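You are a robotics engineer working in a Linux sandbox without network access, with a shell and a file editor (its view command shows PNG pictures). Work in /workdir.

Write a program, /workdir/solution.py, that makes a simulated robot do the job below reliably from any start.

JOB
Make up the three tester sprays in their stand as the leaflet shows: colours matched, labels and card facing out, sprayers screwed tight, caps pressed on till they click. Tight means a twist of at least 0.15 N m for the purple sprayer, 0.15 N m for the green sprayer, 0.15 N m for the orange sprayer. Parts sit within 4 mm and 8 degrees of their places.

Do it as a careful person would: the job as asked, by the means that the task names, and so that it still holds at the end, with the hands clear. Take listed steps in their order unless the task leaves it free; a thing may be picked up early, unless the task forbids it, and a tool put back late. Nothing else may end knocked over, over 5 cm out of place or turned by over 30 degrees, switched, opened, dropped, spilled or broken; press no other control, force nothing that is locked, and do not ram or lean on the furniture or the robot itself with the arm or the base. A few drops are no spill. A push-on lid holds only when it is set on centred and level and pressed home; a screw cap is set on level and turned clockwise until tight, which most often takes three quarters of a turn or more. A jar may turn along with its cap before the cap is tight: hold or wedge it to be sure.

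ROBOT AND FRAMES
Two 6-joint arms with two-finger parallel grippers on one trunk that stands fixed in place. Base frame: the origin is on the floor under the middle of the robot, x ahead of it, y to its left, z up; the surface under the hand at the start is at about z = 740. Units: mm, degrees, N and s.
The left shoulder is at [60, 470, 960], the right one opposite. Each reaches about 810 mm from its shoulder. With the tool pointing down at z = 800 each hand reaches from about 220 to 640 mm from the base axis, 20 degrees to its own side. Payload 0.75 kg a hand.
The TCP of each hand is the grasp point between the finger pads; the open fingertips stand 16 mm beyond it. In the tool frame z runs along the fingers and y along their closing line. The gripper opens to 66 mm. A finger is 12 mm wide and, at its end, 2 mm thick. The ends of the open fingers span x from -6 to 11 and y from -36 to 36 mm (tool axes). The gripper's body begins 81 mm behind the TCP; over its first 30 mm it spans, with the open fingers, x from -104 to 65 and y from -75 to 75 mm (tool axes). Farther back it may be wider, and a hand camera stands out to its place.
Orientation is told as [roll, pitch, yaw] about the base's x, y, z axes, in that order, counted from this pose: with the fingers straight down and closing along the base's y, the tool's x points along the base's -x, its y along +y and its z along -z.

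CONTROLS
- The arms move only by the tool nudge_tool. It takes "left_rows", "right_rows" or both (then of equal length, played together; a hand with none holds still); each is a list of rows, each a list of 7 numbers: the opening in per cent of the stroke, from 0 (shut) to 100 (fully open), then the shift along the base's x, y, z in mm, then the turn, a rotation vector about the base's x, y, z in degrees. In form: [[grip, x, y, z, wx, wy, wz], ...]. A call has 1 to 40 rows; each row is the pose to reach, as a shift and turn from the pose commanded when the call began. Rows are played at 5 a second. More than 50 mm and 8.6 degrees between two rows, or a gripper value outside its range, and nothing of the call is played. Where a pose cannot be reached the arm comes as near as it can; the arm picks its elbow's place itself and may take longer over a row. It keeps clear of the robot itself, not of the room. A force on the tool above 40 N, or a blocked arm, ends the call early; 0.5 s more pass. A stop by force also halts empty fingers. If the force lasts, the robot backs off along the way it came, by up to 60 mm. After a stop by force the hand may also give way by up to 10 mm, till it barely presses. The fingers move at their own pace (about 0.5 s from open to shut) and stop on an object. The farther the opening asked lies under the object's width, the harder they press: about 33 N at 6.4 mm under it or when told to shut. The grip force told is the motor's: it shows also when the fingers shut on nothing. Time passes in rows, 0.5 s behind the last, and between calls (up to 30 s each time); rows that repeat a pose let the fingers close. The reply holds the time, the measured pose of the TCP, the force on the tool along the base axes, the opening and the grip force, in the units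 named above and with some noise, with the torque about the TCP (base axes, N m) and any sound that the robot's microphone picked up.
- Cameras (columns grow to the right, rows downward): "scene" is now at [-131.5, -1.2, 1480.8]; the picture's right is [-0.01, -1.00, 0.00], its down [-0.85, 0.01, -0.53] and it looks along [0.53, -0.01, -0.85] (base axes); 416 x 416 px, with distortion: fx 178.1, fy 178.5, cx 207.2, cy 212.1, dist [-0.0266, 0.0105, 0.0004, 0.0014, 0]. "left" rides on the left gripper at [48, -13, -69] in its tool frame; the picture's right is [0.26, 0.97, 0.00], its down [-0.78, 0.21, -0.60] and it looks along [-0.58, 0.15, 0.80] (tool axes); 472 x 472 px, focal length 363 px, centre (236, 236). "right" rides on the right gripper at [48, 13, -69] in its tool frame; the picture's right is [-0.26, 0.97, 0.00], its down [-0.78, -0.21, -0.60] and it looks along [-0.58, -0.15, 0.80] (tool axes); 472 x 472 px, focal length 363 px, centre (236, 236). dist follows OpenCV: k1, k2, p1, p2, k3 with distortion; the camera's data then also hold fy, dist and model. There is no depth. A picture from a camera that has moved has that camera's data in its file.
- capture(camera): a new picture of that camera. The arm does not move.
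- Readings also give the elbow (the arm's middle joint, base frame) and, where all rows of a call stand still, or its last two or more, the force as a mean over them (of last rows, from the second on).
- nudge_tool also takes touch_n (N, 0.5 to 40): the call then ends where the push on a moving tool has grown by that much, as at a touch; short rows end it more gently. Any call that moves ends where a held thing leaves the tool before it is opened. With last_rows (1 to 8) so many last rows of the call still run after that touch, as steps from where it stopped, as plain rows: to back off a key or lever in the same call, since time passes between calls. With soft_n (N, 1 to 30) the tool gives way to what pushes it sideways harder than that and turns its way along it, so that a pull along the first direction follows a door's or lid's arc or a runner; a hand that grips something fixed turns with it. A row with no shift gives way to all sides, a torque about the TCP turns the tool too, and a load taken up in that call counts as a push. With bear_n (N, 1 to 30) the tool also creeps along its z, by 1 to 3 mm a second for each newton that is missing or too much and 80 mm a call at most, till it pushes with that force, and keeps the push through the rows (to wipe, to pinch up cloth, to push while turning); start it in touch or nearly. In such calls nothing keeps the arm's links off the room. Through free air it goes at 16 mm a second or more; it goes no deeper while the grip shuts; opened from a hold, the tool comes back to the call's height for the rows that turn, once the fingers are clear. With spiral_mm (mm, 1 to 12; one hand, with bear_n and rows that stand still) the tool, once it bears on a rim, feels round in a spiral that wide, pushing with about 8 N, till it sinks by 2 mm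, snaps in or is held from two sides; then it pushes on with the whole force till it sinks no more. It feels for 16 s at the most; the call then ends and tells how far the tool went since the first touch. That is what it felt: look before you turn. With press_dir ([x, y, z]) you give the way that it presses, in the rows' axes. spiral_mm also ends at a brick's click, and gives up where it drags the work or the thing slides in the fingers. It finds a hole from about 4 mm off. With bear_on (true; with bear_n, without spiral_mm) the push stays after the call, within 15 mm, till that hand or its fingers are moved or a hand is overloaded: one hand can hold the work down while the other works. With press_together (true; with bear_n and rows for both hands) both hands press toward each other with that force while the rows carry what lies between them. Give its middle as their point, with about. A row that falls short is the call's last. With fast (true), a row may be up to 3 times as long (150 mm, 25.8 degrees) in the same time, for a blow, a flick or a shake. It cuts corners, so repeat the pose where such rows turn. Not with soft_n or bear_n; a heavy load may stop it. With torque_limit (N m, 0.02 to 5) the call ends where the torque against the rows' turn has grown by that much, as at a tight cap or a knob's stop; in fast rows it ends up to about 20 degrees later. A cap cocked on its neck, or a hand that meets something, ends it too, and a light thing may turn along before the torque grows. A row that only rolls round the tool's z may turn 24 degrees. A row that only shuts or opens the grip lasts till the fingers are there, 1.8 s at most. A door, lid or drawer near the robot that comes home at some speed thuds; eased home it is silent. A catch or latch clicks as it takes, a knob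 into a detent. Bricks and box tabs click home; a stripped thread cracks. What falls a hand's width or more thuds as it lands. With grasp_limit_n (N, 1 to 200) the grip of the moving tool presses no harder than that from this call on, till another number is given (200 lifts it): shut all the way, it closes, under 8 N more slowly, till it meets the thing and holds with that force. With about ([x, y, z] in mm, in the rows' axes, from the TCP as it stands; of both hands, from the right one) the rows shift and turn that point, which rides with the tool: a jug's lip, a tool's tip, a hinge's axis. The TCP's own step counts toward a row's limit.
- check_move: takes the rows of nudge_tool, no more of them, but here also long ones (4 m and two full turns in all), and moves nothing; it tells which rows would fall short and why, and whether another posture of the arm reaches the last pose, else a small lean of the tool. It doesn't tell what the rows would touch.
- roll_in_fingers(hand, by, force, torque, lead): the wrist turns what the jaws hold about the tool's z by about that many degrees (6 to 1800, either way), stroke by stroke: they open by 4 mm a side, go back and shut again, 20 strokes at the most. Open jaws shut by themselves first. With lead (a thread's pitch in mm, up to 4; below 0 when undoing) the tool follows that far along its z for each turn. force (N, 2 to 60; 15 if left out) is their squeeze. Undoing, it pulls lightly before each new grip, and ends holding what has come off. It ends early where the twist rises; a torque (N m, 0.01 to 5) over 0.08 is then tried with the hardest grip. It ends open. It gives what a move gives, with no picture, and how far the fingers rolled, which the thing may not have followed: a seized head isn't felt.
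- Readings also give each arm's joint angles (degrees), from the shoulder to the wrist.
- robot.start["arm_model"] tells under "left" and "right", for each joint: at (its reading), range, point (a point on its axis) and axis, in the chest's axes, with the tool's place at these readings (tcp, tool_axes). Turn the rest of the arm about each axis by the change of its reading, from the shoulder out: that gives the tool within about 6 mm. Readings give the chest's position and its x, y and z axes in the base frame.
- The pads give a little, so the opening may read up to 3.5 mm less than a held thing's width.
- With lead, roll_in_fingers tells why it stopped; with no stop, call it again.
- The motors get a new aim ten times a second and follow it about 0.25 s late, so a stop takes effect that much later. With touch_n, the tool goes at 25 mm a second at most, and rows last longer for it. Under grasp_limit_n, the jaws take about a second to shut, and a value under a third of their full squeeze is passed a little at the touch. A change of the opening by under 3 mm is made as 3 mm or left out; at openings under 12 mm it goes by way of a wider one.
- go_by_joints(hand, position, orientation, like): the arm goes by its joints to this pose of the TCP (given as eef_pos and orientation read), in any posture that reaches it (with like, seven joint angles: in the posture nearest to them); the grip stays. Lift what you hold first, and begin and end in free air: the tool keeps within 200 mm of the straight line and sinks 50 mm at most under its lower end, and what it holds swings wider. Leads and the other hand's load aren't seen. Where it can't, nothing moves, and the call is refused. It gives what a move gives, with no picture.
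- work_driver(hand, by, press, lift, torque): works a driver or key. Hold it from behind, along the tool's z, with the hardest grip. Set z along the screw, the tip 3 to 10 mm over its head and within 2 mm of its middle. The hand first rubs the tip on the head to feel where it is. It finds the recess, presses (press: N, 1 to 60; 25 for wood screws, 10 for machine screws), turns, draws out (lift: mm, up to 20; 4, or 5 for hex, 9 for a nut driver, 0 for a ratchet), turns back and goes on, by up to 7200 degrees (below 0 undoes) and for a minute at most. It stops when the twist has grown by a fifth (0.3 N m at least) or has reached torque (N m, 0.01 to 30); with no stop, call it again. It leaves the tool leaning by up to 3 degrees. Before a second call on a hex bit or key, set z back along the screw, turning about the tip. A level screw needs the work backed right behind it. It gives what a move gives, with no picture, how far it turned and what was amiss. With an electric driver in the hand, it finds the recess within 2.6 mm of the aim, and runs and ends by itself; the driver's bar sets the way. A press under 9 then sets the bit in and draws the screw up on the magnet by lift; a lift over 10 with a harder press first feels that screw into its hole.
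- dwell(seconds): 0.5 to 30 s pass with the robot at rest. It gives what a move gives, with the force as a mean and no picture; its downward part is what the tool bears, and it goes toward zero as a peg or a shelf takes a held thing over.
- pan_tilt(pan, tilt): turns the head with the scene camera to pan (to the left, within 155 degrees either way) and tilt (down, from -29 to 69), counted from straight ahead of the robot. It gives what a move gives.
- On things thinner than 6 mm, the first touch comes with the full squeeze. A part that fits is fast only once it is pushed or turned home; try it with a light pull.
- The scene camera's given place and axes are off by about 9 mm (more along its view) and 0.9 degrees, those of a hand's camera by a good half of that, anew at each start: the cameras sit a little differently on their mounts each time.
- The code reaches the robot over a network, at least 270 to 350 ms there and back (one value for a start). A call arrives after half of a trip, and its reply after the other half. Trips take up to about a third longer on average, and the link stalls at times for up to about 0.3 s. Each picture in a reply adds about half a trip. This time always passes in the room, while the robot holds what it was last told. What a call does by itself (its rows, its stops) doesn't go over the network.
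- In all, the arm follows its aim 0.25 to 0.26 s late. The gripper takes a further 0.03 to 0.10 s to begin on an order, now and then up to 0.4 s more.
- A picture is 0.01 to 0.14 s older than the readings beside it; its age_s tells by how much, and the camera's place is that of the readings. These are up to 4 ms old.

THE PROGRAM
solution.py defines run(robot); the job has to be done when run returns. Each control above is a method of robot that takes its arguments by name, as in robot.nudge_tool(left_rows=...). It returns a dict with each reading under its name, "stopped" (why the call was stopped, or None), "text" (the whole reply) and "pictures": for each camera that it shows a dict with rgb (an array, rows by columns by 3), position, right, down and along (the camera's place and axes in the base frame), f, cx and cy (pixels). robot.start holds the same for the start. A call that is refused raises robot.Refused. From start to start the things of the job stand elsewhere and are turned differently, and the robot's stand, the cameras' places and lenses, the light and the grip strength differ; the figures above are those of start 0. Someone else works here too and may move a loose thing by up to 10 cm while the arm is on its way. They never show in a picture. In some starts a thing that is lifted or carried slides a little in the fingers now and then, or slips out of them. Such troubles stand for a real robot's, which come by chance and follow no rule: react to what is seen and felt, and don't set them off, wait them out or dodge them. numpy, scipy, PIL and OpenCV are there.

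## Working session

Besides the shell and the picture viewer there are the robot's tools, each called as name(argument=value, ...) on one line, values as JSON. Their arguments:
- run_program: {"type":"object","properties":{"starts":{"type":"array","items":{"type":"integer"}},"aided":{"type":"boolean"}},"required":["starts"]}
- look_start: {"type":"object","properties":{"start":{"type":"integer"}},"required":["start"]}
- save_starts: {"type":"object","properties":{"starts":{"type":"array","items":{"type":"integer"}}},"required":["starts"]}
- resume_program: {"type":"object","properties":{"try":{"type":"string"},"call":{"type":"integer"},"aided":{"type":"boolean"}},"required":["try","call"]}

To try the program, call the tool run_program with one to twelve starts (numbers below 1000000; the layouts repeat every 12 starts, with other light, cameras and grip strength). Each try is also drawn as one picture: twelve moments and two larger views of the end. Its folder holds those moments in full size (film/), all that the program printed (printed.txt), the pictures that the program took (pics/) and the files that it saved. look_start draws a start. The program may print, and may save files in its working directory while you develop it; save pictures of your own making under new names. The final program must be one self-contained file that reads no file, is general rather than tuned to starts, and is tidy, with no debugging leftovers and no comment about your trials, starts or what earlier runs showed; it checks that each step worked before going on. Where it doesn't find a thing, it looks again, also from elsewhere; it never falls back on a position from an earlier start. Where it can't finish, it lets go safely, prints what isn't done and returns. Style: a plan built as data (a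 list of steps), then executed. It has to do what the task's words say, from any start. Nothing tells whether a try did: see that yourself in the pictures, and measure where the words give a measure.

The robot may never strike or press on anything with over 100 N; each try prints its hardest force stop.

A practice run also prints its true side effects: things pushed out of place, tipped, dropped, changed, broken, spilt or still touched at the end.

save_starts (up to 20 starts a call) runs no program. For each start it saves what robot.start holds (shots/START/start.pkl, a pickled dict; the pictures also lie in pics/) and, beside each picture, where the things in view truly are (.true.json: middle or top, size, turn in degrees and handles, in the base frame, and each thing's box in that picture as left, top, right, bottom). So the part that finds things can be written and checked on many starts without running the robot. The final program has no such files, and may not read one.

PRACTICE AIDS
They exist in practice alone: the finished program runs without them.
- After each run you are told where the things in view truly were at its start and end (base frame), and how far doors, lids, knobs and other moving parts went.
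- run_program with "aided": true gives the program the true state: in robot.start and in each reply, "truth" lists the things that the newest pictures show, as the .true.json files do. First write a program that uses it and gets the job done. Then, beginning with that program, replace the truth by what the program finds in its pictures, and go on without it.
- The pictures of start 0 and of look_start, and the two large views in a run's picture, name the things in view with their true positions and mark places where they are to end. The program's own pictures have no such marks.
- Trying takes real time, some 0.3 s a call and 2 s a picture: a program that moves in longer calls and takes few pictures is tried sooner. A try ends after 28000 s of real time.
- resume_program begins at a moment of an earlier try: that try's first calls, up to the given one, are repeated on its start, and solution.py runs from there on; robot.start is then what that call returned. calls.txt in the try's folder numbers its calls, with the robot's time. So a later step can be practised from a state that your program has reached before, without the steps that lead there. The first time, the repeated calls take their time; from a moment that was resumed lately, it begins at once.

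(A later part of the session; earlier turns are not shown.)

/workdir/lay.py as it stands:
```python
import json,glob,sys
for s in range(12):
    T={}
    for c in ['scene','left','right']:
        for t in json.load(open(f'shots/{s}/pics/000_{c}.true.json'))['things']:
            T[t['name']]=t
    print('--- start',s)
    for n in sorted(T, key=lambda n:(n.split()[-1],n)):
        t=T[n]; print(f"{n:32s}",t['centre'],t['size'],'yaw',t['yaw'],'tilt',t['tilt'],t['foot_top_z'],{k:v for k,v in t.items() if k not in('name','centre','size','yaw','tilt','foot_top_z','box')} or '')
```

View /workdir/start0/pics/000_scene.png

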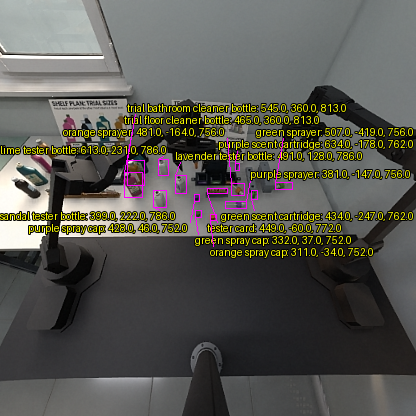

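View /workdir/m.png

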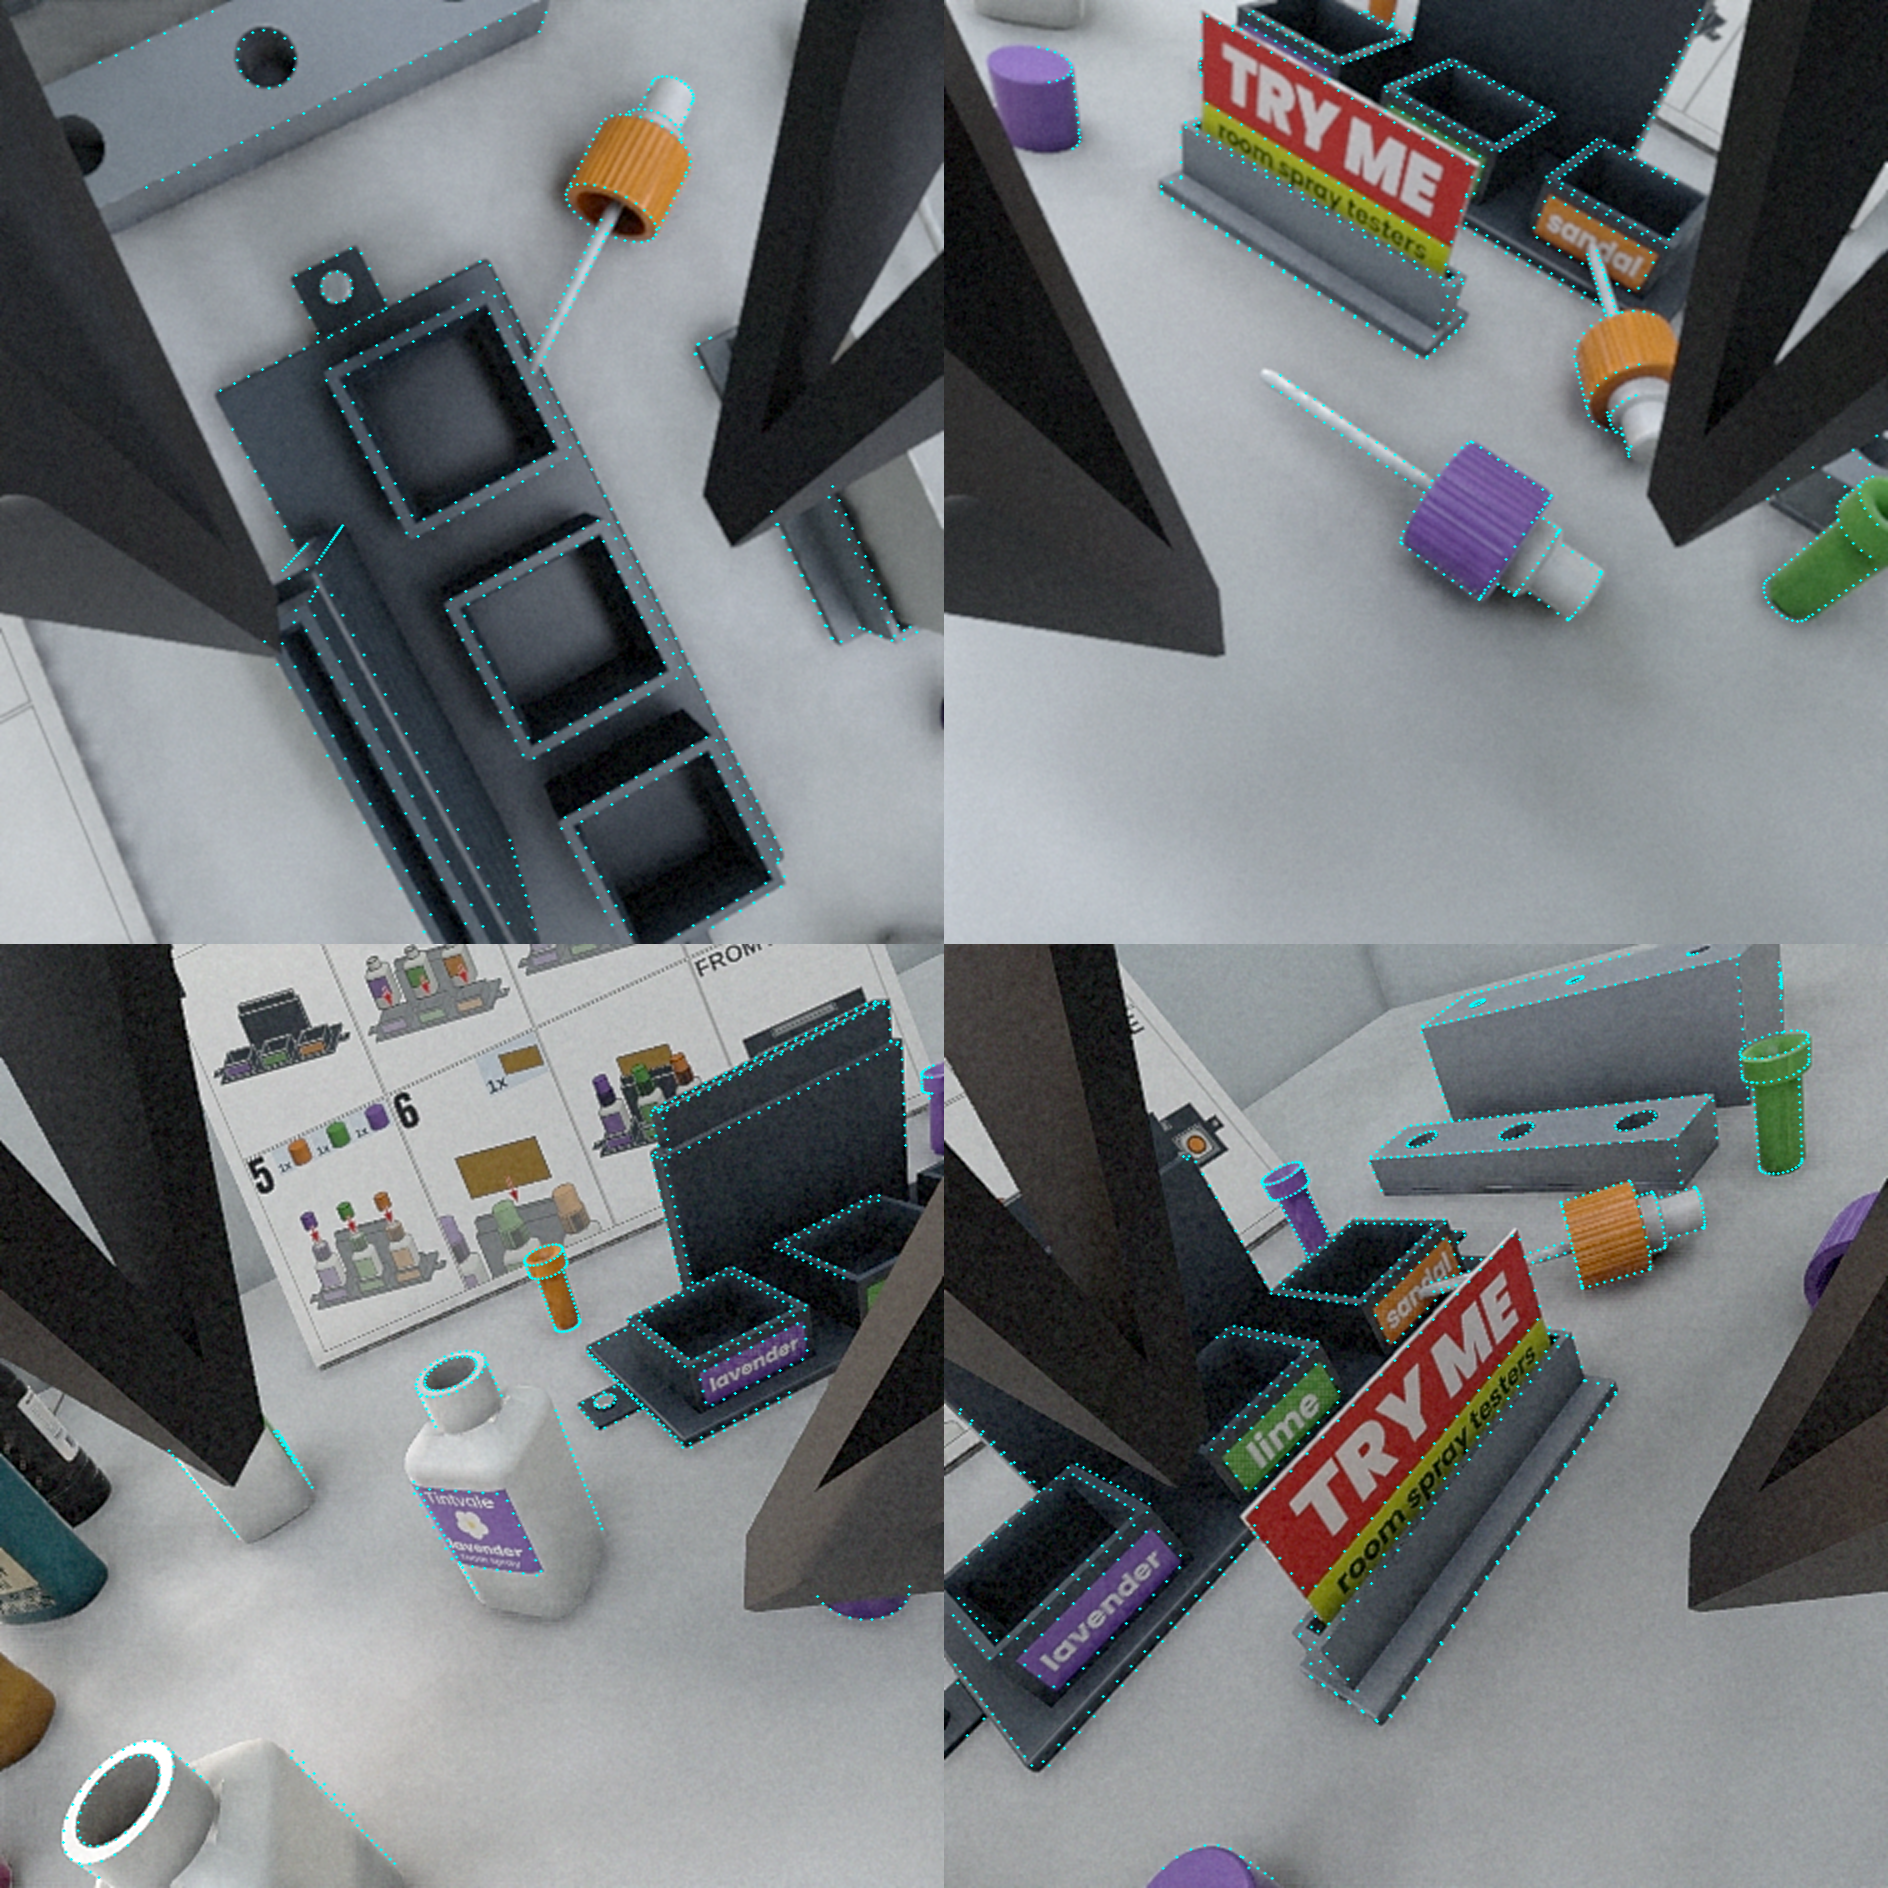

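```bash
cd /workdir && python3 lay.py | cut -c1-900; cat dev/kin.py dev/base.py dev/e2.py; python3 -c "
import json
t=json.load(open('shots/0/pics/000_scene.true.json'))
for x in t['things']: print(x)
print([k for k in t])"
```

```text
--- start 0
lavender tester bottle           [491.0, 128.0, 786.0] [41.0, 41.0, 92.0] yaw -134.0 tilt 0 [740.0, 832.0] 
lime tester bottle               [613.0, 231.0, 786.0] [41.0, 41.0, 92.0] yaw 11.0 tilt 0 [740.0, 832.0] 
sandal tester bottle             [399.0, 222.0, 786.0] [41.0, 41.0, 92.0] yaw 84.0 tilt 0 [740.0, 832.0] 
trial bathroom cleaner bottle    [545.0, 360.0, 813.0] [49.0, 35.0, 146.0] yaw 80.0 tilt 0 [740.0, 886.0] 
trial floor cleaner bottle       [465.0, 360.0, 813.0] [56.0, 34.0, 146.0] yaw -55.0 tilt 0 [740.0, 886.0] 
green spray cap                  [332.0, 37.0, 752.0] [26.0, 26.0, 25.0] yaw 60.0 tilt 0 [740.0, 765.0] 
orange spray cap                 [311.0, -34.0, 752.0] [26.0, 26.0, 25.0] yaw -178.0 tilt 0 [740.0, 765.0] 
purple spray cap                 [428.0, 46.0, 752.0] [26.0, 26.0, 25.0] yaw -85.0 tilt 0 [740.0, 765.0] 
tester card                      [449.0, -60.0, 772.0] [100.0, 1.0, 55.0] yaw -90.0 tilt 2 [745.0, 800.0] 
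green scent cartridge            [434.0, -247.0, 762.0] [22.0, 21.0, 44.0] yaw 145.0 tilt 0 [740.0, 784.0] 
orange scent cartridge           [649.0, 50.0, 762.0] [22.0, 21.0, 44.0] yaw -148.0 tilt 0 [740.0, 784.0] 
purple scent cartridge           [634.0, -178.0, 762.0] [22.0, 21.0, 44.0] yaw -17.0 tilt 0 [740.0, 784.0] 
green sprayer                    [507.0, -419.0, 756.0] [31.0, 31.0, 101.0] yaw 109.0 tilt 90 [740.0, 771.0] 
orange sprayer                   [481.0, -164.0, 756.0] [31.0, 31.0, 101.0] yaw -145.0 tilt 90 [740.0, 771.0] 
purple sprayer                   [381.0, -147.0, 756.0] [31.0, 31.0, 101.0] yaw -90.0 tilt 90 [740.0, 771.0] 
--- start 1
lavender tester bottle           [610.0, 178.0, 786.0] [41.0, 41.0, 92.0] yaw -99.0 tilt 0 [740.0, 832.0] 
lime tester bottle               [452.0, 224.0, 786.0] [41.0, 41.0, 92.0] yaw -125.0 tilt 0 [740.0, 832.0] 
sandal tester bottle             [529.0, 141.0, 786.0] [41.0, 41.0, 92.0] yaw -134.0 tilt 0 [740.0, 832.0] 
trial floor cleaner bottle       [465.0, 360.0, 813.0] [56.0, 34.0, 146.0] yaw -55.0 tilt 0 [740.0, 886.0] 
green spray cap                  [685.0, 229.0, 752.0] [26.0, 26.0, 25.0] yaw -114.0 tilt 0 [740.0, 765.0] 
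orange spray cap                 [444.0, -204.0, 752.0] [26.0, 26.0, 25.0] yaw -27.0 tilt 0 [740.0, 765.0] 
purple spray cap                 [455.0, -150.0, 752.0] [26.0, 26.0, 25.0] yaw 111.0 tilt 0 [740.0, 765.0] 
tester card                      [449.0, -60.0, 772.0] [100.0, 1.0, 55.0] yaw -90.0 tilt 2 [745.0, 800.0] 
green scent cartridge            [332.0, -119.0, 762.0] [22.0, 21.0, 44.0] yaw -30.0 tilt 0 [740.0, 784.0] 
orange scent cartridge           [611.0, -398.0, 762.0] [22.0, 21.0, 44.0] yaw 72.0 tilt 0 [740.0, 784.0] 
purple scent cartridge           [389.0, 5.0, 762.0] [22.0, 21.0, 44.0] yaw 111.0 tilt 0 [740.0, 784.0] 
green sprayer                    [498.0, -386.0, 756.0] [31.0, 31.0, 101.0] yaw 143.0 tilt 90 [740.0, 771.0] 
orange sprayer                   [564.0, -76.0, 783.0] [31.0, 31.0, 101.0] yaw 83.0 tilt 130 [735.0, 831.0] 
purple sprayer                   [641.0, -269.0, 756.0] [31.0, 31.0, 101.0] yaw 26.0 tilt 90 [740.0, 771.0] 
--- start 2
lavender tester bottle           [520.0, 157.0, 786.0] [41.0, 41.0, 92.0] yaw 71.0 tilt 0 [740.0, 832.0] 
lime tester bottle               [604.0, 134.0, 786.0] [41.0, 41.0, 92.0] yaw 86.0 tilt 0 [740.0, 832.0] 
sandal tester bottle             [417.0, 142.0, 786.0] [41.0, 41.0, 92.0] yaw 108.0 tilt 0 [740.0, 832.0] 
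trial bathroom cleaner bottle    [545.0, 360.0, 813.0] [49.0, 35.0, 146.0] yaw 80.0 tilt 0 [740.0, 886.0] 
trial floor cleaner bottle       [465.0, 360.0, 813.0] [56.0, 34.0, 146.0] yaw -55.0 tilt 0 [740.0, 886.0] 
trial toilet cleaner bottle      [630.0, 356.0, 815.0] [64.0, 36.0, 150.0] yaw -115.0 tilt 0 [740.0, 890.0] 
green spray cap                  [493.0, 57.0, 752.0] [26.0, 26.0, 25.0] yaw 172.0 tilt 0 [740.0, 765.0] 
orange spray cap                 [372.0, 45.0, 752.0] [26.0, 26.0, 25.0] yaw -164.0 tilt 0 [740.0, 765.0] 
purple spray cap                 [360.0, -40.0, 752.0] [26.0, 26.0, 25.0] yaw 103.0 tilt 0 [740.0, 765.0] 
tester card                      [449.0, -60.0, 772.0] [100.0, 1.0, 55.0] yaw -90.0 tilt 2 [745.0, 800.0] 
green scent cartridge            [656.0, -155.0, 762.0] [22.0, 21.0, 44.0] yaw 81.0 tilt 0 [740.0, 784.0] 
orange scent cartridge           [509.0, -390.0, 762.0] [22.0, 21.0, 44.0] yaw -168.0 tilt 0 [740.0, 784.0] 
purple scent cartridge           [404.0, -148.0, 762.0] [22.0, 21.0, 44.0] yaw 154.0 tilt 0 [740.0, 784.0] 
green sprayer                    [674.0, -352.0, 756.0] [31.0, 31.0, 101.0] yaw -125.0 tilt 90 [740.0, 771.0] 
orange sprayer                   [359.0, -95.0, 756.0] [31.0, 31.0, 101.0] yaw 179.0 tilt 90 [740.0, 771.0] 
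purple sprayer                   [478.0, -201.0, 756.0] [31.0, 31.0, 101.0] yaw 147.0 tilt 90 [740.0, 771.0] 
--- start 3
lavender tester bottle           [304.0, -175.0, 786.0] [41.0, 41.0, 92.0] yaw -141.0 tilt 0 [740.0, 832.0] 
lime tester bottle               [603.0, 7.0, 786.0] [41.0, 41.0, 92.0] yaw 102.0 tilt 0 [740.0, 832.0] 
sandal tester bottle             [326.0, -46.0, 786.0] [41.0, 41.0, 92.0] yaw 67.0 tilt 0 [740.0, 832.0] 
trial bathroom cleaner bottle    [495.0, 310.0, 813.0] [49.0, 35.0, 146.0] yaw 80.0 tilt 0 [740.0, 886.0] 
trial floor cleaner bottle       [415.0, 310.0, 813.0] [56.0, 34.0, 146.0] yaw -55.0 tilt 0 [740.0, 886.0] 
trial toilet cleaner bottle      [580.0, 306.0, 815.0] [64.0, 36.0, 150.0] yaw -115.0 tilt 0 [740.0, 890.0] 
green spray cap                  [405.0, 25.0, 752.0] [26.0, 26.0, 25.0] yaw 118.0 tilt 0 [740.0, 765.0] 
orange spray cap                 [395.0, 112.0, 752.0] [26.0, 26.0, 25.0] yaw 129.0 tilt 0 [740.0, 765.0] 
purple spray cap                 [579.0, 101.0, 752.0] [26.0, 26.0, 25.0] yaw 89.0 tilt 0 [740.0, 765.0] 
tester card                      [399.0, -110.0, 772.0] [100.0, 1.0, 55.0] yaw -90.0 tilt 2 [745.0, 800.0] 
green scent cartridge            [620.0, -270.0, 762.0] [22.0, 21.0, 44.0] yaw -64.0 tilt 0 [740.0, 784.0] 
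orange scent cartridge           [301.0, -273.0, 762.0] [22.0, 21.0, 44.0] yaw -111.0 tilt 0 [740.0, 784.0] 
purple scent cartridge           [488.0, 48.0, 762.0] [22.0, 21.0, 44.0] yaw -64.0 tilt 0 [740.0, 784.0] 
green sprayer                    [666.0, -175.0, 776.0] [31.0, 31.0, 101.0] yaw 136.0 tilt 129 [728.0, 825.0] 
orange sprayer                   [601.0, -142.0, 756.0] [31.0, 31.0, 101.0] yaw 153.0 tilt 90 [736.0, 775.0] 
purple sprayer                   [416.0, -231.0, 756.0] [31.0, 31.0, 101.0] yaw -16.0 tilt 90 [740.0, 771.0] 
--- start 4
lavender tester bottle           [473.0, 133.0, 786.0] [41.0, 41.0, 92.0] yaw -168.0 tilt 0 [740.0, 832.0] 
lime tester bottle               [694.0, 225.0, 786.0] [41.0, 41.0, 92.0] yaw -108.0 tilt 0 [740.0, 832.0] 
sandal tester bottle             [581.0, 72.0, 786.0] [41.0, 41.0, 92.0] yaw 106.0 tilt 0 [740.0, 832.0] 
trial bathroom cleaner bottle    [495.0, 360.0, 813.0] [49.0, 35.0, 146.0] yaw 80.0 tilt 0 [740.0, 886.0] 
trial floor cleaner bottle       [415.0, 360.0, 813.0] [56.0, 34.0, 146.0] yaw -55.0 tilt 0 [740.0, 886.0] 
trial toilet cleaner bottle      [580.0, 356.0, 815.0] [64.0, 36.0, 150.0] yaw -115.0 tilt 0 [740.0, 890.0] 
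green spray cap                  [461.0, 225.0, 752.0] [26.0, 26.0, 25.0] yaw 156.0 tilt 0 [740.0, 765.0] 
orange spray cap                 [514.0, 242.0, 752.0] [26.0, 26.0, 25.0] yaw 163.0 tilt 0 [740.0, 765.0] 
purple spray cap                 [326.0, 43.0, 752.0] [26.0, 26.0, 25.0] yaw -103.0 tilt 0 [740.0, 765.0] 
tester card                      [399.0, -60.0, 772.0] [100.0, 1.0, 55.0] yaw -90.0 tilt 2 [745.0, 800.0] 
green scent cartridge            [600.0, -317.0, 762.0] [22.0, 21.0, 44.0] yaw 22.0 tilt 0 [740.0, 784.0] 
orange scent cartridge           [572.0, -197.0, 749.0] [22.0, 21.0, 44.0] yaw -97.0 tilt 85 [733.0, 766.0] 
purple scent cartridge           [319.0, -49.0, 762.0] [22.0, 21.0, 44.0] yaw -128.0 tilt 0 [740.0, 784.0] 
green sprayer                    [518.0, -206.0, 760.0] [31.0, 31.0, 101.0] yaw -37.0 tilt 98 [732.0, 787.0] 
orange sprayer                   [484.0, -23.0, 781.0] [31.0, 31.0, 101.0] yaw 90.0 tilt 90 [761.0, 801.0] 
purple sprayer                   [399.0, -155.0, 756.0] [31.0, 31.0, 101.0] yaw -2.0 tilt 90 [740.0, 771.0] 
--- start 5
lavender tester bottle           [360.0, -48.0, 786.0] [41.0, 41.0, 92.0] yaw 97.0 tilt 0 [740.0, 832.0] 
lime tester bottle               [683.0, 261.0, 786.0] [41.0, 41.0, 92.0] yaw -129.0 tilt 0 [740.0, 832.0] 
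sandal tester bottle             [512.0, 101.0, 786.0] [41.0, 41.0, 92.0] yaw -86.0 tilt 0 [740.0, 832.0] 
trial bathroom cleaner bottle    [545.0, 360.0, 813.0] [49.0, 35.0, 146.0] yaw 80.0 tilt 0 [740.0, 886.0] 
trial floor cleaner bottle       [465.0, 360.0, 813.0] [56.0, 34.0, 146.0] yaw -55.0 tilt 0 [740.0, 886.0] 
green spray cap                  [482.0, 229.0, 752.0] [26.0, 26.0, 25.0] yaw 112.0 tilt 0 [740.0, 765.0] 
orange spray cap                 [459.0, 128.0, 752.0] [26.0, 26.0, 25.0] yaw -179.0 tilt 0 [740.0, 765.0] 
purple spray cap                 [545.0, 186.0, 752.0] [26.0, 26.0, 25.0] yaw 142.0 tilt 0 [740.0, 765.0] 
tester card                      [449.0, -60.0, 772.0] [100.0, 1.0, 55.0] yaw -90.0 tilt 2 [745.0, 800.0] 
green scent cartridge            [580.0, -204.0, 749.0] [22.0, 21.0, 44.0] yaw 166.0 tilt 85 [733.0, 766.0] 
orange scent cartridge           [612.0, 92.0, 762.0] [22.0, 21.0, 44.0] yaw -60.0 tilt 0 [740.0, 784.0] 
purple scent cartridge           [450.0, -151.0, 762.0] [22.0, 21.0, 44.0] yaw 91.0 tilt 0 [740.0, 784.0] 
green sprayer                    [586.0, -352.0, 793.0] [31.0, 31.0, 101.0] yaw 170.0 tilt 4 [741.0, 845.0] 
orange sprayer                   [381.0, -333.0, 756.0] [31.0, 31.0, 101.0] yaw -56.0 tilt 90 [740.0, 771.0] 
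purple sprayer                   [354.0, -219.0, 756.0] [31.0, 31.0, 101.0] yaw 32.0 tilt 90 [740.0, 771.0] 
--- start 6
lavender tester bottle           [381.0, 191.0, 786.0] [41.0, 41.0, 92.0] yaw 25.0 tilt 0 [740.0, 832.0] 
lime tester bottle               [762.0, 279.0, 786.0] [41.0, 41.0, 92.0] yaw 96.0 tilt 0 [740.0, 832.0] 
sandal tester bottle             [530.0, 173.0, 786.0] [41.0, 41.0, 92.0] yaw -146.0 tilt 0 [740.0, 832.0] 
trial bathroom cleaner bottle    [545.0, 360.0, 813.0] [49.0, 35.0, 146.0] yaw 80.0 tilt 0 [740.0, 886.0] 
trial floor cleaner bottle       [465.0, 360.0, 813.0] [56.0, 34.0, 146.0] yaw -55.0 tilt 0 [740.0, 886.0] 
trial toilet cleaner bottle      [630.0, 356.0, 815.0] [64.0, 36.0, 150.0] yaw -115.0 tilt 0 [740.0, 890.0] 
green spray cap                  [353.0, -99.0, 752.0] [26.0, 26.0, 25.0] yaw -156.0 tilt 0 [740.0, 765.0] 
orange spray cap                 [478.0, 258.0, 752.0] [26.0, 26.0, 25.0] yaw 7.0 tilt 0 [740.0, 765.0] 
purple spray cap                 [424.0, 72.0, 752.0] [26.0, 26.0, 25.0] yaw 37.0 tilt 0 [740.0, 765.0] 
tester card                      [449.0, -60.0, 772.0] [100.0, 1.0, 55.0] yaw -90.0 tilt 2 [745.0, 800.0] 
green scent cartridge            [498.0, -126.0, 762.0] [22.0, 21.0, 44.0] yaw 38.0 tilt 0 [740.0, 784.0] 
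orange scent cartridge           [416.0, -163.0, 762.0] [22.0, 21.0, 44.0] yaw 42.0 tilt 0 [740.0, 784.0] 
purple scent cartridge           [585.0, -221.0, 762.0] [22.0, 21.0, 44.0] yaw 88.0 tilt 0 [740.0, 784.0] 
green sprayer                    [408.0, -320.0, 756.0] [31.0, 31.0, 101.0] yaw -102.0 tilt 90 [740.0, 771.0] 
orange sprayer                   [348.0, -41.0, 756.0] [31.0, 31.0, 101.0] yaw -8.0 tilt 90 [740.0, 771.0] 
purple sprayer                   [650.0, -117.0, 756.0] [31.0, 31.0, 101.0] yaw -90.0 tilt 90 [740.0, 771.0] 
--- start 7
lavender tester bottle           [369.0, 46.0, 786.0] [41.0, 41.0, 92.0] yaw -32.0 tilt 0 [740.0, 832.0] 
lime tester bottle               [639.0, -9.0, 786.0] [41.0, 41.0, 92.0] yaw 17.0 tilt 0 [740.0, 832.0] 
sandal tester bottle             [528.0, 124.0, 786.0] [41.0, 41.0, 92.0] yaw -5.0 tilt 0 [740.0, 832.0] 
trial bathroom cleaner bottle    [545.0, 360.0, 813.0] [49.0, 35.0, 146.0] yaw 80.0 tilt 0 [740.0, 886.0] 
trial floor cleaner bottle       [465.0, 360.0, 813.0] [56.0, 34.0, 146.0] yaw -55.0 tilt 0 [740.0, 886.0] 
green spray cap                  [498.0, -157.0, 752.0] [26.0, 26.0, 25.0] yaw 163.0 tilt 0 [740.0, 765.0] 
orange spray cap                 [658.0, 222.0, 752.0] [26.0, 26.0, 25.0] yaw 68.0 tilt 0 [740.0, 765.0] 
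purple spray cap                 [508.0, 260.0, 752.0] [26.0, 26.0, 25.0] yaw 11.0 tilt 0 [740.0, 765.0] 
tester card                      [449.0, -60.0, 772.0] [100.0, 1.0, 55.0] yaw -90.0 tilt 2 [745.0, 800.0] 
green scent cartridge            [476.0, -400.0, 762.0] [22.0, 21.0, 44.0] yaw -148.0 tilt 0 [740.0, 784.0] 
orange scent cartridge           [659.0, -439.0, 762.0] [22.0, 21.0, 44.0] yaw -54.0 tilt 0 [740.0, 784.0] 
purple scent cartridge           [394.0, -192.0, 762.0] [22.0, 21.0, 44.0] yaw 143.0 tilt 0 [740.0, 784.0] 
green sprayer                    [306.0, -221.0, 756.0] [31.0, 31.0, 101.0] yaw -42.0 tilt 90 [740.0, 771.0] 
orange sprayer                   [442.0, -301.0, 756.0] [31.0, 31.0, 101.0] yaw -78.0 tilt 90 [740.0, 771.0] 
purple sprayer                   [391.0, -367.0, 756.0] [31.0, 31.0, 101.0] yaw 91.0 tilt 90 [740.0, 771.0] 
--- start 8
lavender tester bottle           [444.0, 36.0, 786.0] [41.0, 41.0, 92.0] yaw 50.0 tilt 0 [740.0, 832.0] 
lime tester bottle               [677.0, 45.0, 786.0] [41.0, 41.0, 92.0] yaw -15.0 tilt 0 [740.0, 832.0] 
sandal tester bottle             [562.0, 97.0, 786.0] [41.0, 41.0, 92.0] yaw -100.0 tilt 0 [740.0, 832.0] 
trial disinfectant bottle        [410.0, 745.0, 806.0] [45.0, 45.0, 132.0] yaw 40.0 tilt 0 [740.0, 872.0] 
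green spray cap                  [359.0, -104.0, 752.0] [26.0, 26.0, 25.0] yaw 67.0 tilt 0 [740.0, 765.0] 
orange spray cap                 [291.0, -150.0, 752.0] [26.0, 26.0, 25.0] yaw 0.0 tilt 0 [740.0, 765.0] 
purple spray cap                 [278.0, -222.0, 752.0] [26.0, 26.0, 25.0] yaw -167.0 tilt 0 [740.0, 765.0] 
tester card                      [399.0, -210.0, 772.0] [100.0, 1.0, 55.0] yaw -90.0 tilt 2 [745.0, 800.0] 
trial bathroom cleaner price card [402.0, 526.0, 770.0] [78.0, 1.0, 51.0] yaw -90.0 tilt 2 [745.0, 796.0] 
trial disinfectant price card    [404.0, 618.0, 770.0] [78.0, 1.0, 51.0] yaw -90.0 tilt 2 [745.0, 796.0] 
green scent cartridge            [386.0, -333.0, 762.0] [22.0, 21.0, 44.0] yaw 26.0 tilt 0 [740.0, 784.0] 
orange scent cartridge           [444.0, -255.0, 762.0] [22.0, 21.0, 44.0] yaw 127.0 tilt 0 [740.0, 784.0] 
purple scent cartridge           [595.0, -115.0, 762.0] [22.0, 21.0, 44.0] yaw 96.0 tilt 0 [740.0, 784.0] 
green sprayer                    [582.0, -330.0, 756.0] [31.0, 31.0, 101.0] yaw -18.0 tilt 90 [740.0, 771.0] 
orange sprayer                   [478.0, -351.0, 756.0] [31.0, 31.0, 101.0] yaw -28.0 tilt 90 [740.0, 771.0] 
purple sprayer                   [590.0, -373.0, 756.0] [31.0, 31.0, 101.0] yaw -13.0 tilt 90 [740.0, 771.0] 
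--- start 9
lavender tester bottle           [321.0, 213.0, 786.0] [41.0, 41.0, 92.0] yaw 33.0 tilt 0 [740.0, 832.0] 
lime tester bottle               [624.0, 130.0, 786.0] [41.0, 41.0, 92.0] yaw 51.0 tilt 0 [740.0, 832.0] 
sandal tester bottle             [347.0, 46.0, 786.0] [41.0, 41.0, 92.0] yaw 126.0 tilt 0 [740.0, 832.0] 
trial bathroom cleaner bottle    [545.0, 360.0, 813.0] [49.0, 35.0, 146.0] yaw 80.0 tilt 0 [740.0, 886.0] 
trial floor cleaner bottle       [465.0, 360.0, 813.0] [56.0, 34.0, 146.0] yaw -55.0 tilt 0 [740.0, 886.0] 
trial toilet cleaner bottle      [630.0, 356.0, 815.0] [64.0, 36.0, 150.0] yaw -115.0 tilt 0 [740.0, 890.0] 
green spray cap                  [511.0, 132.0, 752.0] [26.0, 26.0, 25.0] yaw -11.0 tilt 0 [740.0, 765.0] 
orange spray cap                 [448.0, 52.0, 752.0] [26.0, 26.0, 25.0] yaw -131.0 tilt 0 [740.0, 765.0] 
purple spray cap                 [518.0, 187.0, 752.0] [26.0, 26.0, 25.0] yaw -179.0 tilt 0 [740.0, 765.0] 
tester card                      [449.0, -60.0, 772.0] [100.0, 1.0, 55.0] yaw -90.0 tilt 2 [745.0, 800.0] 
green scent cartridge            [489.0, -122.0, 762.0] [22.0, 21.0, 44.0] yaw -174.0 tilt 0 [740.0, 784.0] 
orange scent cartridge           [401.0, -280.0, 762.0] [22.0, 21.0, 44.0] yaw 113.0 tilt 0 [740.0, 784.0] 
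purple scent cartridge           [526.0, -186.0, 749.0] [22.0, 21.0, 44.0] yaw 96.0 tilt 85 [734.0, 764.0] 
green sprayer                    [408.0, -145.0, 756.0] [31.0, 31.0, 101.0] yaw 67.0 tilt 90 [740.0, 771.0] 
orange sprayer                   [677.0, -332.0, 756.0] [31.0, 31.0, 101.0] yaw -147.0 tilt 90 [740.0, 771.0] 
purple sprayer                   [642.0, -176.0, 756.0] [31.0, 31.0, 101.0] yaw -68.0 tilt 90 [740.0, 771.0] 
--- start 10
lavender tester bottle           [517.0, 216.0, 786.0] [41.0, 41.0, 92.0] yaw -34.0 tilt 0 [740.0, 832.0] 
lime tester bottle               [506.0, 123.0, 786.0] [41.0, 41.0, 92.0] yaw 4.0 tilt 0 [740.0, 832.0] 
sandal tester bottle             [327.0, 126.0, 786.0] [41.0, 41.0, 92.0] yaw -37.0 tilt 0 [740.0, 832.0] 
trial bathroom cleaner bottle    [495.0, 360.0, 813.0] [49.0, 35.0, 146.0] yaw 80.0 tilt 0 [740.0, 886.0] 
trial floor cleaner bottle       [415.0, 360.0, 813.0] [56.0, 34.0, 146.0] yaw -55.0 tilt 0 [740.0, 886.0] 
trial toilet cleaner bottle      [580.0, 356.0, 815.0] [64.0, 36.0, 150.0] yaw -115.0 tilt 0 [740.0, 890.0] 
green spray cap                  [342.0, 16.0, 752.0] [26.0, 26.0, 25.0] yaw -104.0 tilt 0 [740.0, 765.0] 
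orange spray cap                 [391.0, 211.0, 752.0] [26.0, 26.0, 25.0] yaw -177.0 tilt 0 [740.0, 765.0] 
purple spray cap                 [439.0, -114.0, 752.0] [26.0, 26.0, 25.0] yaw 145.0 tilt 0 [740.0, 765.0] 
tester card                      [399.0, -60.0, 772.0] [100.0, 1.0, 55.0] yaw -90.0 tilt 2 [745.0, 800.0] 
green scent cartridge            [426.0, -418.0, 762.0] [22.0, 21.0, 44.0] yaw 90.0 tilt 0 [740.0, 784.0] 
orange scent cartridge           [476.0, -374.0, 762.0] [22.0, 21.0, 44.0] yaw -113.0 tilt 0 [740.0, 784.0] 
purple scent cartridge           [588.0, -397.0, 762.0] [22.0, 21.0, 44.0] yaw -92.0 tilt 0 [740.0, 784.0] 
green sprayer                    [391.0, -268.0, 756.0] [31.0, 31.0, 101.0] yaw -79.0 tilt 90 [740.0, 771.0] 
orange sprayer                   [304.0, -180.0, 756.0] [31.0, 31.0, 101.0] yaw -178.0 tilt 90 [740.0, 771.0] 
purple sprayer                   [486.0, -194.0, 756.0] [31.0, 31.0, 101.0] yaw 175.0 tilt 90 [740.0, 771.0] 
--- start 11
lavender tester bottle           [501.0, 169.0, 786.0] [41.0, 41.0, 92.0] yaw -169.0 tilt 0 [740.0, 832.0] 
lime tester bottle               [544.0, 102.0, 786.0] [41.0, 41.0, 92.0] yaw -78.0 tilt 0 [740.0, 832.0] 
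sandal tester bottle             [362.0, 68.0, 786.0] [41.0, 41.0, 92.0] yaw -142.0 tilt 0 [740.0, 832.0] 
trial bathroom cleaner bottle    [495.0, 260.0, 813.0] [49.0, 35.0, 146.0] yaw 80.0 tilt 0 [740.0, 886.0] 
trial disinfectant bottle        [665.0, 260.0, 806.0] [45.0, 45.0, 132.0] yaw -160.0 tilt 0 [740.0, 872.0] 
trial floor cleaner bottle       [415.0, 260.0, 813.0] [56.0, 34.0, 146.0] yaw -55.0 tilt 0 [740.0, 886.0] 
trial toilet cleaner bottle      [580.0, 256.0, 815.0] [64.0, 36.0, 150.0] yaw -115.0 tilt 0 [740.0, 890.0] 
orange spray cap                 [612.0, 142.0, 752.0] [26.0, 26.0, 25.0] yaw -108.0 tilt 0 [740.0, 765.0] 
purple spray cap                 [553.0, 3.0, 752.0] [26.0, 26.0, 25.0] yaw -148.0 tilt 0 [740.0, 765.0] 
tester card                      [399.0, -160.0, 772.0] [100.0, 1.0, 55.0] yaw -90.0 tilt 2 [745.0, 800.0] 
trial toilet cleaner price card  [402.0, 392.0, 770.0] [78.0, 1.0, 51.0] yaw -90.0 tilt 2 [745.0, 796.0] 
green scent cartridge            [368.0, -270.0, 762.0] [22.0, 21.0, 44.0] yaw -115.0 tilt 0 [740.0, 784.0] 
purple scent cartridge           [613.0, -364.0, 762.0] [22.0, 21.0, 44.0] yaw 170.0 tilt 0 [740.0, 784.0] 
green sprayer                    [515.0, -316.0, 759.0] [31.0, 31.0, 101.0] yaw -112.0 tilt 97 [735.0, 783.0] 
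orange sprayer                   [280.0, -175.0, 756.0] [31.0, 31.0, 101.0] yaw 78.0 tilt 90 [740.0, 771.0] 
purple sprayer                   [482.0, -547.0, 756.0] [31.0, 31.0, 101.0] yaw 0.0 tilt 90 [740.0, 771.0] 
import numpy as np
from scipy.spatial.transform import Rotation as Rot
R0=np.diag([-1.,1,-1])
def Rof(rpy): return Rot.from_euler('xyz',rpy,degrees=True).as_matrix()@R0
def rx(a): a=np.radians(a);c,s=np.cos(a),np.sin(a);return np.array([[1,0,0],[0,c,-s],[0,s,c]])
def ry(a): a=np.radians(a);c,s=np.cos(a),np.sin(a);return np.array([[c,0,s],[0,1,0],[-s,0,c]])
def rz(a): a=np.radians(a);c,s=np.cos(a),np.sin(a);return np.array([[c,-s,0],[s,c,0],[0,0,1]])
def rv(w): return Rot.from_rotvec(w,degrees=True).as_matrix()
def lg(R): return Rot.from_matrix(R).as_rotvec(degrees=True)
SH={'left':np.array([60.,470,960]),'right':np.array([60.,-470,960])}
L1=np.hypot(300,60);OFF=np.degrees(np.arctan2(60,300));L2=300.;L3=199.8
def canon(h,q):
    s=-1 if h=='left' else 1
    return np.array([s*q[0],q[1],q[3],s*q[4],q[5],s*q[6]])
def fk(h,a):
    A=rz(a[0]);e=SH[h]+A@ry(a[1]+OFF)[:,2]*L1
    B=A@ry(a[1]+a[2]);w=e+B[:,2]*L2
    R=B@rz(a[3])@ry(a[4])@rz(a[5])
    return w+R[:,2]*L3,R
def ik(h,p,R,maxr=605.):
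    w=p-R[:,2]*L3-SH[h];d=np.linalg.norm(w)
    if d>maxr: return None
    a0=np.degrees(np.arctan2(w[1],w[0]));th=np.degrees(np.arctan2(np.hypot(w[0],w[1]),w[2]))
    u=np.degrees(np.arccos((L1*L1+d*d-L2*L2)/(2*L1*d)));v=np.degrees(np.arccos((L2*L2+d*d-L1*L1)/(2*L2*d)))
    a1=th-u-OFF;a2=u+v+OFF
    M=(rz(a0)@ry(a1+a2)).T@R
    a4=np.degrees(np.arccos(np.clip(M[2,2],-1,1)));a3=np.degrees(np.arctan2(M[1,2],M[0,2]));a5=np.degrees(np.arctan2(M[2,1],-M[2,0]))
    return np.array([a0,a1,a2,a3,a4,a5])
def tool(az,tilt,spin=0): return rz(az)@ry(180-tilt)@rz(spin)
MOUNT={h:(np.array([48,12.5*s,-69.6]),Rot.from_matrix(np.array([[-.256*s,.9667,0],[-.7753,-.2052*s,-.5973],[-.5774,-.153*s,.802]]).T).as_matrix()) for h,s in (('left',-1),('right',1))}
LO=np.array([-170,-100,14,-170,8,-172.]);HI=np.array([170,68,170,170,122,172.])
def view(h,cam,tgt,spin):
    "tool pose whose camera sits at cam, looks at tgt; spin turns the picture"
    d=np.array(tgt,float)-cam;d/=np.linalg.norm(d)
    az=np.degrees(np.arctan2(*(np.array(cam)-SH[h])[[1,0]]))
    u=rz(az+spin)@[1,0,0];dn=u-d*(u@d);dn/=np.linalg.norm(dn)
    R=np.array([np.cross(dn,d),dn,d]).T@MOUNT[h][1].T
    return np.array(cam)-R@MOUNT[h][0],R
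import pickle,time
LOG=[]
class Arm:
    def __init__(s,robot,h):
        s.r=robot;s.h=h;s.last=robot.start
        s.c=s.read();s.g=100
    def read(s): return ik(s.h,np.array(s.last[s.h+'_eef_pos']),Rof(s.last[s.h+'_orientation']),606)
    def rows(s,qs,**k):
        p0,R0_=fk(s.h,s.c);rows=[]
        for q in qs:
            p,R=fk(s.h,q);rows.append([float(x) for x in (s.g,*(p-p0),*lg(R@R0_.T))])
        t=time.time()
        o=s.r.nudge_tool(**{s.h+'_rows':rows},**k)
        s.c=np.array(qs[-1]);s.last=o
        LOG.append(dict(kind='go',h=s.h,c=s.c,q=s.read(),n=len(rows),t=time.time()-t,o={k:v for k,v in o.items() if k!='truth'}))
        if o['stopped']: print('STOP',o['stopped'])
        return o
    def goq(s,q,hold=0,**k):
        path=[fk(s.h,s.c+(q-s.c)*t) for t in np.linspace(0,1,21)]
        dp=max(np.linalg.norm(a[0]-b[0]) for a,b in zip(path,path[1:]))*20;dr=max(np.linalg.norm(lg(a[1]@b[1].T)) for a,b in zip(path,path[1:]))*20
        n=int(max(dp/46,dr/8))+1
        qs=[s.c+(q-s.c)*i/n for i in range(1,n+1)]+[q]*hold
        while qs:
            o=s.rows(qs[:20],**k);qs=qs[20:]
        return o
    def go(s,p,R,**k):
        a=ik(s.h,np.array(p,float),R,598)
        if a is None or (a<LO).any() or (a>HI).any(): print('unreachable',p,a); return None
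        return s.goq(a,**k)
    def shot(s,cam=None):
        cam=cam or s.h
        t=time.time();o=s.r.capture(camera=cam)
        LOG.append(dict(kind='shot',h=cam,pic={k:v for k,v in o['pictures'][cam].items() if k!='rgb'},read={k:v for k,v in s.last.items() if k!='truth'},t=time.time()-t))
        return o
def save(): pickle.dump(LOG,open('log.pkl','wb'))
def close(A,c,t,s):
    c=np.array(c,float);d=(c-t)/np.linalg.norm(c-t)
    for k in range(60):
        p,R=view(A.h,c+d*3*k,t,s)
        tips=[p+R@x for x in ([0,-36,16],[0,36,16],[60,0,-60],[-105,0,-100],[0,75,-81],[0,-75,-81])]
        if all(x[2]>(870 if x[0]>560 and abs(x[1]+60)<90 else 850 if x[1]>80 else 815 if x[0]>425 else 790) for x in tips): break
    if ik(A.h,p+[0,0,40],R,598) is None: return print('skip',c)
    A.go(p+[0,0,40],R)
    if A.go(p,R,hold=1): A.shot()
    A.go(p+[0,0,40],R)
def run(robot):
  try:
    L=Arm(robot,'left');R=Arm(robot,'right');t0=time.time()
    P={'left':np.array([0,-20,110,0,90,0.]),'right':np.array([0,-20,110,0,90,0.])}
    L.goq(P['left']);R.goq(P['right']);L.shot('scene')
    for A in (L,R):
        for c,t,s in SURVEY[A.h]:
            if A.go(*view(A.h,np.array(c,float),t,s),hold=1): A.shot()
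        for c,t,s in CLOSE[A.h]: close(A,c,t,s)
        A.goq(np.r_[A.c[0],P[A.h][1:]]);A.goq(P[A.h])
    print('survey',time.time()-t0,R.last['clock'])
    q=ik('right',np.array([480,-120,950.]),tool(40,30))
    R.goq(q,hold=2)
    for d in [1,2,2.3,2.6,2.9,2.6,2.3,2,1.7,1.4,1.1,.8,.5,.2,-1,-3,0,3,6,3,-3,3,-3,0]:
        R.goq(q+d*np.array([1,-1,1,1,-1,1]))
        if d in(-3,6): R.rows([R.c]*5)
    for tgt in (0,.3,.1,-.2):
        amp=[1.2,1.0,.8,.6,.4,.2]
        R.rows([q+(tgt+a*(-1)**i)*np.array([1,-1,1,1,-1,1]) for i,a in enumerate(amp) for _ in range(2)]+[q+tgt*np.array([1,-1,1,1,-1,1])])
    print(time.time()-t0)
    o=robot.go_by_joints(hand='right',position=[450,-200,950],orientation=[0,-20,30]);print(o['clock'],o['right_eef_pos'],o['right_orientation'],time.time()-t0)
    o=robot.go_by_joints(hand='right',position=[400,-300,950],orientation=[0,0,-130]);print(o['clock'],o['right_eef_pos'],o['right_orientation'],time.time()-t0)
    print('mean t go',np.mean([e['t'] for e in LOG if e['kind']=='go']),'shot',np.mean([e['t'] for e in LOG if e['kind']=='shot']))
  finally: save()
{'name': 'lavender tester bottle', 'centre': [491.0, 128.0, 786.0], 'size': [41.0, 41.0, 92.0], 'yaw': -134.0, 'tilt': 0, 'foot_top_z': [740.0, 832.0], 'box': [175, 175, 186, 193]}
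{'name': 'purple scent cartridge', 'centre': [634.0, -178.0, 762.0], 'size': [22.0, 21.0, 44.0], 'yaw': -17.0, 'tilt': 0, 'foot_top_z': [740.0, 784.0], 'box': [235, 163, 239, 170]}
{'name': 'lime tester bottle', 'centre': [613.0, 231.0, 786.0], 'size': [41.0, 41.0, 92.0], 'yaw': 11.0, 'tilt': 0, 'foot_top_z': [740.0, 832.0], 'box': [158, 159, 168, 175]}
{'name': 'green scent cartridge', 'centre': [434.0, -247.0, 762.0], 'size': [22.0, 21.0, 44.0], 'yaw': 145.0, 'tilt': 0, 'foot_top_z': [740.0, 784.0], 'box': [251, 190, 257, 199]}
{'name': 'sandal tester bottle', 'centre': [399.0, 222.0, 786.0], 'size': [41.0, 41.0, 92.0], 'yaw': 84.0, 'tilt': 0, 'foot_top_z': [740.0, 832.0], 'box': [153, 190, 166, 207]}
{'name': 'orange scent cartridge', 'centre': [649.0, 50.0, 762.0], 'size': [22.0, 21.0, 44.0], 'yaw': -148.0, 'tilt': 0, 'foot_top_z': [740.0, 784.0]}
{'name': 'tester card', 'centre': [449.0, -60.0, 772.0], 'size': [100.0, 1.0, 55.0], 'yaw': -90.0, 'tilt': 2, 'foot_top_z': [745.0, 800.0], 'box': [207, 188, 227, 193]}
{'name': 'purple sprayer', 'centre': [381.0, -147.0, 756.0], 'size': [31.0, 31.0, 101.0], 'yaw': -90.0, 'tilt': 90, 'foot_top_z': [740.0, 771.0], 'box': [225, 201, 246, 208]}
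{'name': 'purple spray cap', 'centre': [428.0, 46.0, 752.0], 'size': [26.0, 26.0, 25.0], 'yaw': -85.0, 'tilt': 0, 'foot_top_z': [740.0, 765.0], 'box': [194, 194, 199, 201]}
{'name': 'green sprayer', 'centre': [507.0, -419.0, 756.0], 'size': [31.0, 31.0, 101.0], 'yaw': 109.0, 'tilt': 90, 'foot_top_z': [740.0, 771.0], 'box': [275, 182, 292, 189]}
{'name': 'green spray cap', 'centre': [332.0, 37.0, 752.0], 'size': [26.0, 26.0, 25.0], 'yaw': 60.0, 'tilt': 0, 'foot_top_z': [740.0, 765.0], 'box': [195, 210, 201, 217]}
{'name': 'orange sprayer', 'centre': [481.0, -164.0, 756.0], 'size': [31.0, 31.0, 101.0], 'yaw': -145.0, 'tilt': 90, 'foot_top_z': [740.0, 771.0], 'box': [231, 183, 244, 195]}
{'name': 'orange spray cap', 'centre': [311.0, -34.0, 752.0], 'size': [26.0, 26.0, 25.0], 'yaw': -178.0, 'tilt': 0, 'foot_top_z': [740.0, 765.0], 'box': [210, 214, 216, 220]}
{'name': 'trial floor cleaner bottle', 'centre': [465.0, 360.0, 813.0], 'size': [56.0, 34.0, 146.0], 'yaw': -55.0, 'tilt': 0, 'foot_top_z': [740.0, 886.0], 'box': [124, 172, 142, 197]}
{'name': 'trial bathroom cleaner bottle', 'centre': [545.0, 360.0, 813.0], 'size': [49.0, 35.0, 146.0], 'yaw': 80.0, 'tilt': 0, 'foot_top_z': [740.0, 886.0], 'box': [127, 160, 144, 185]}
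['time_s', 'things']
```

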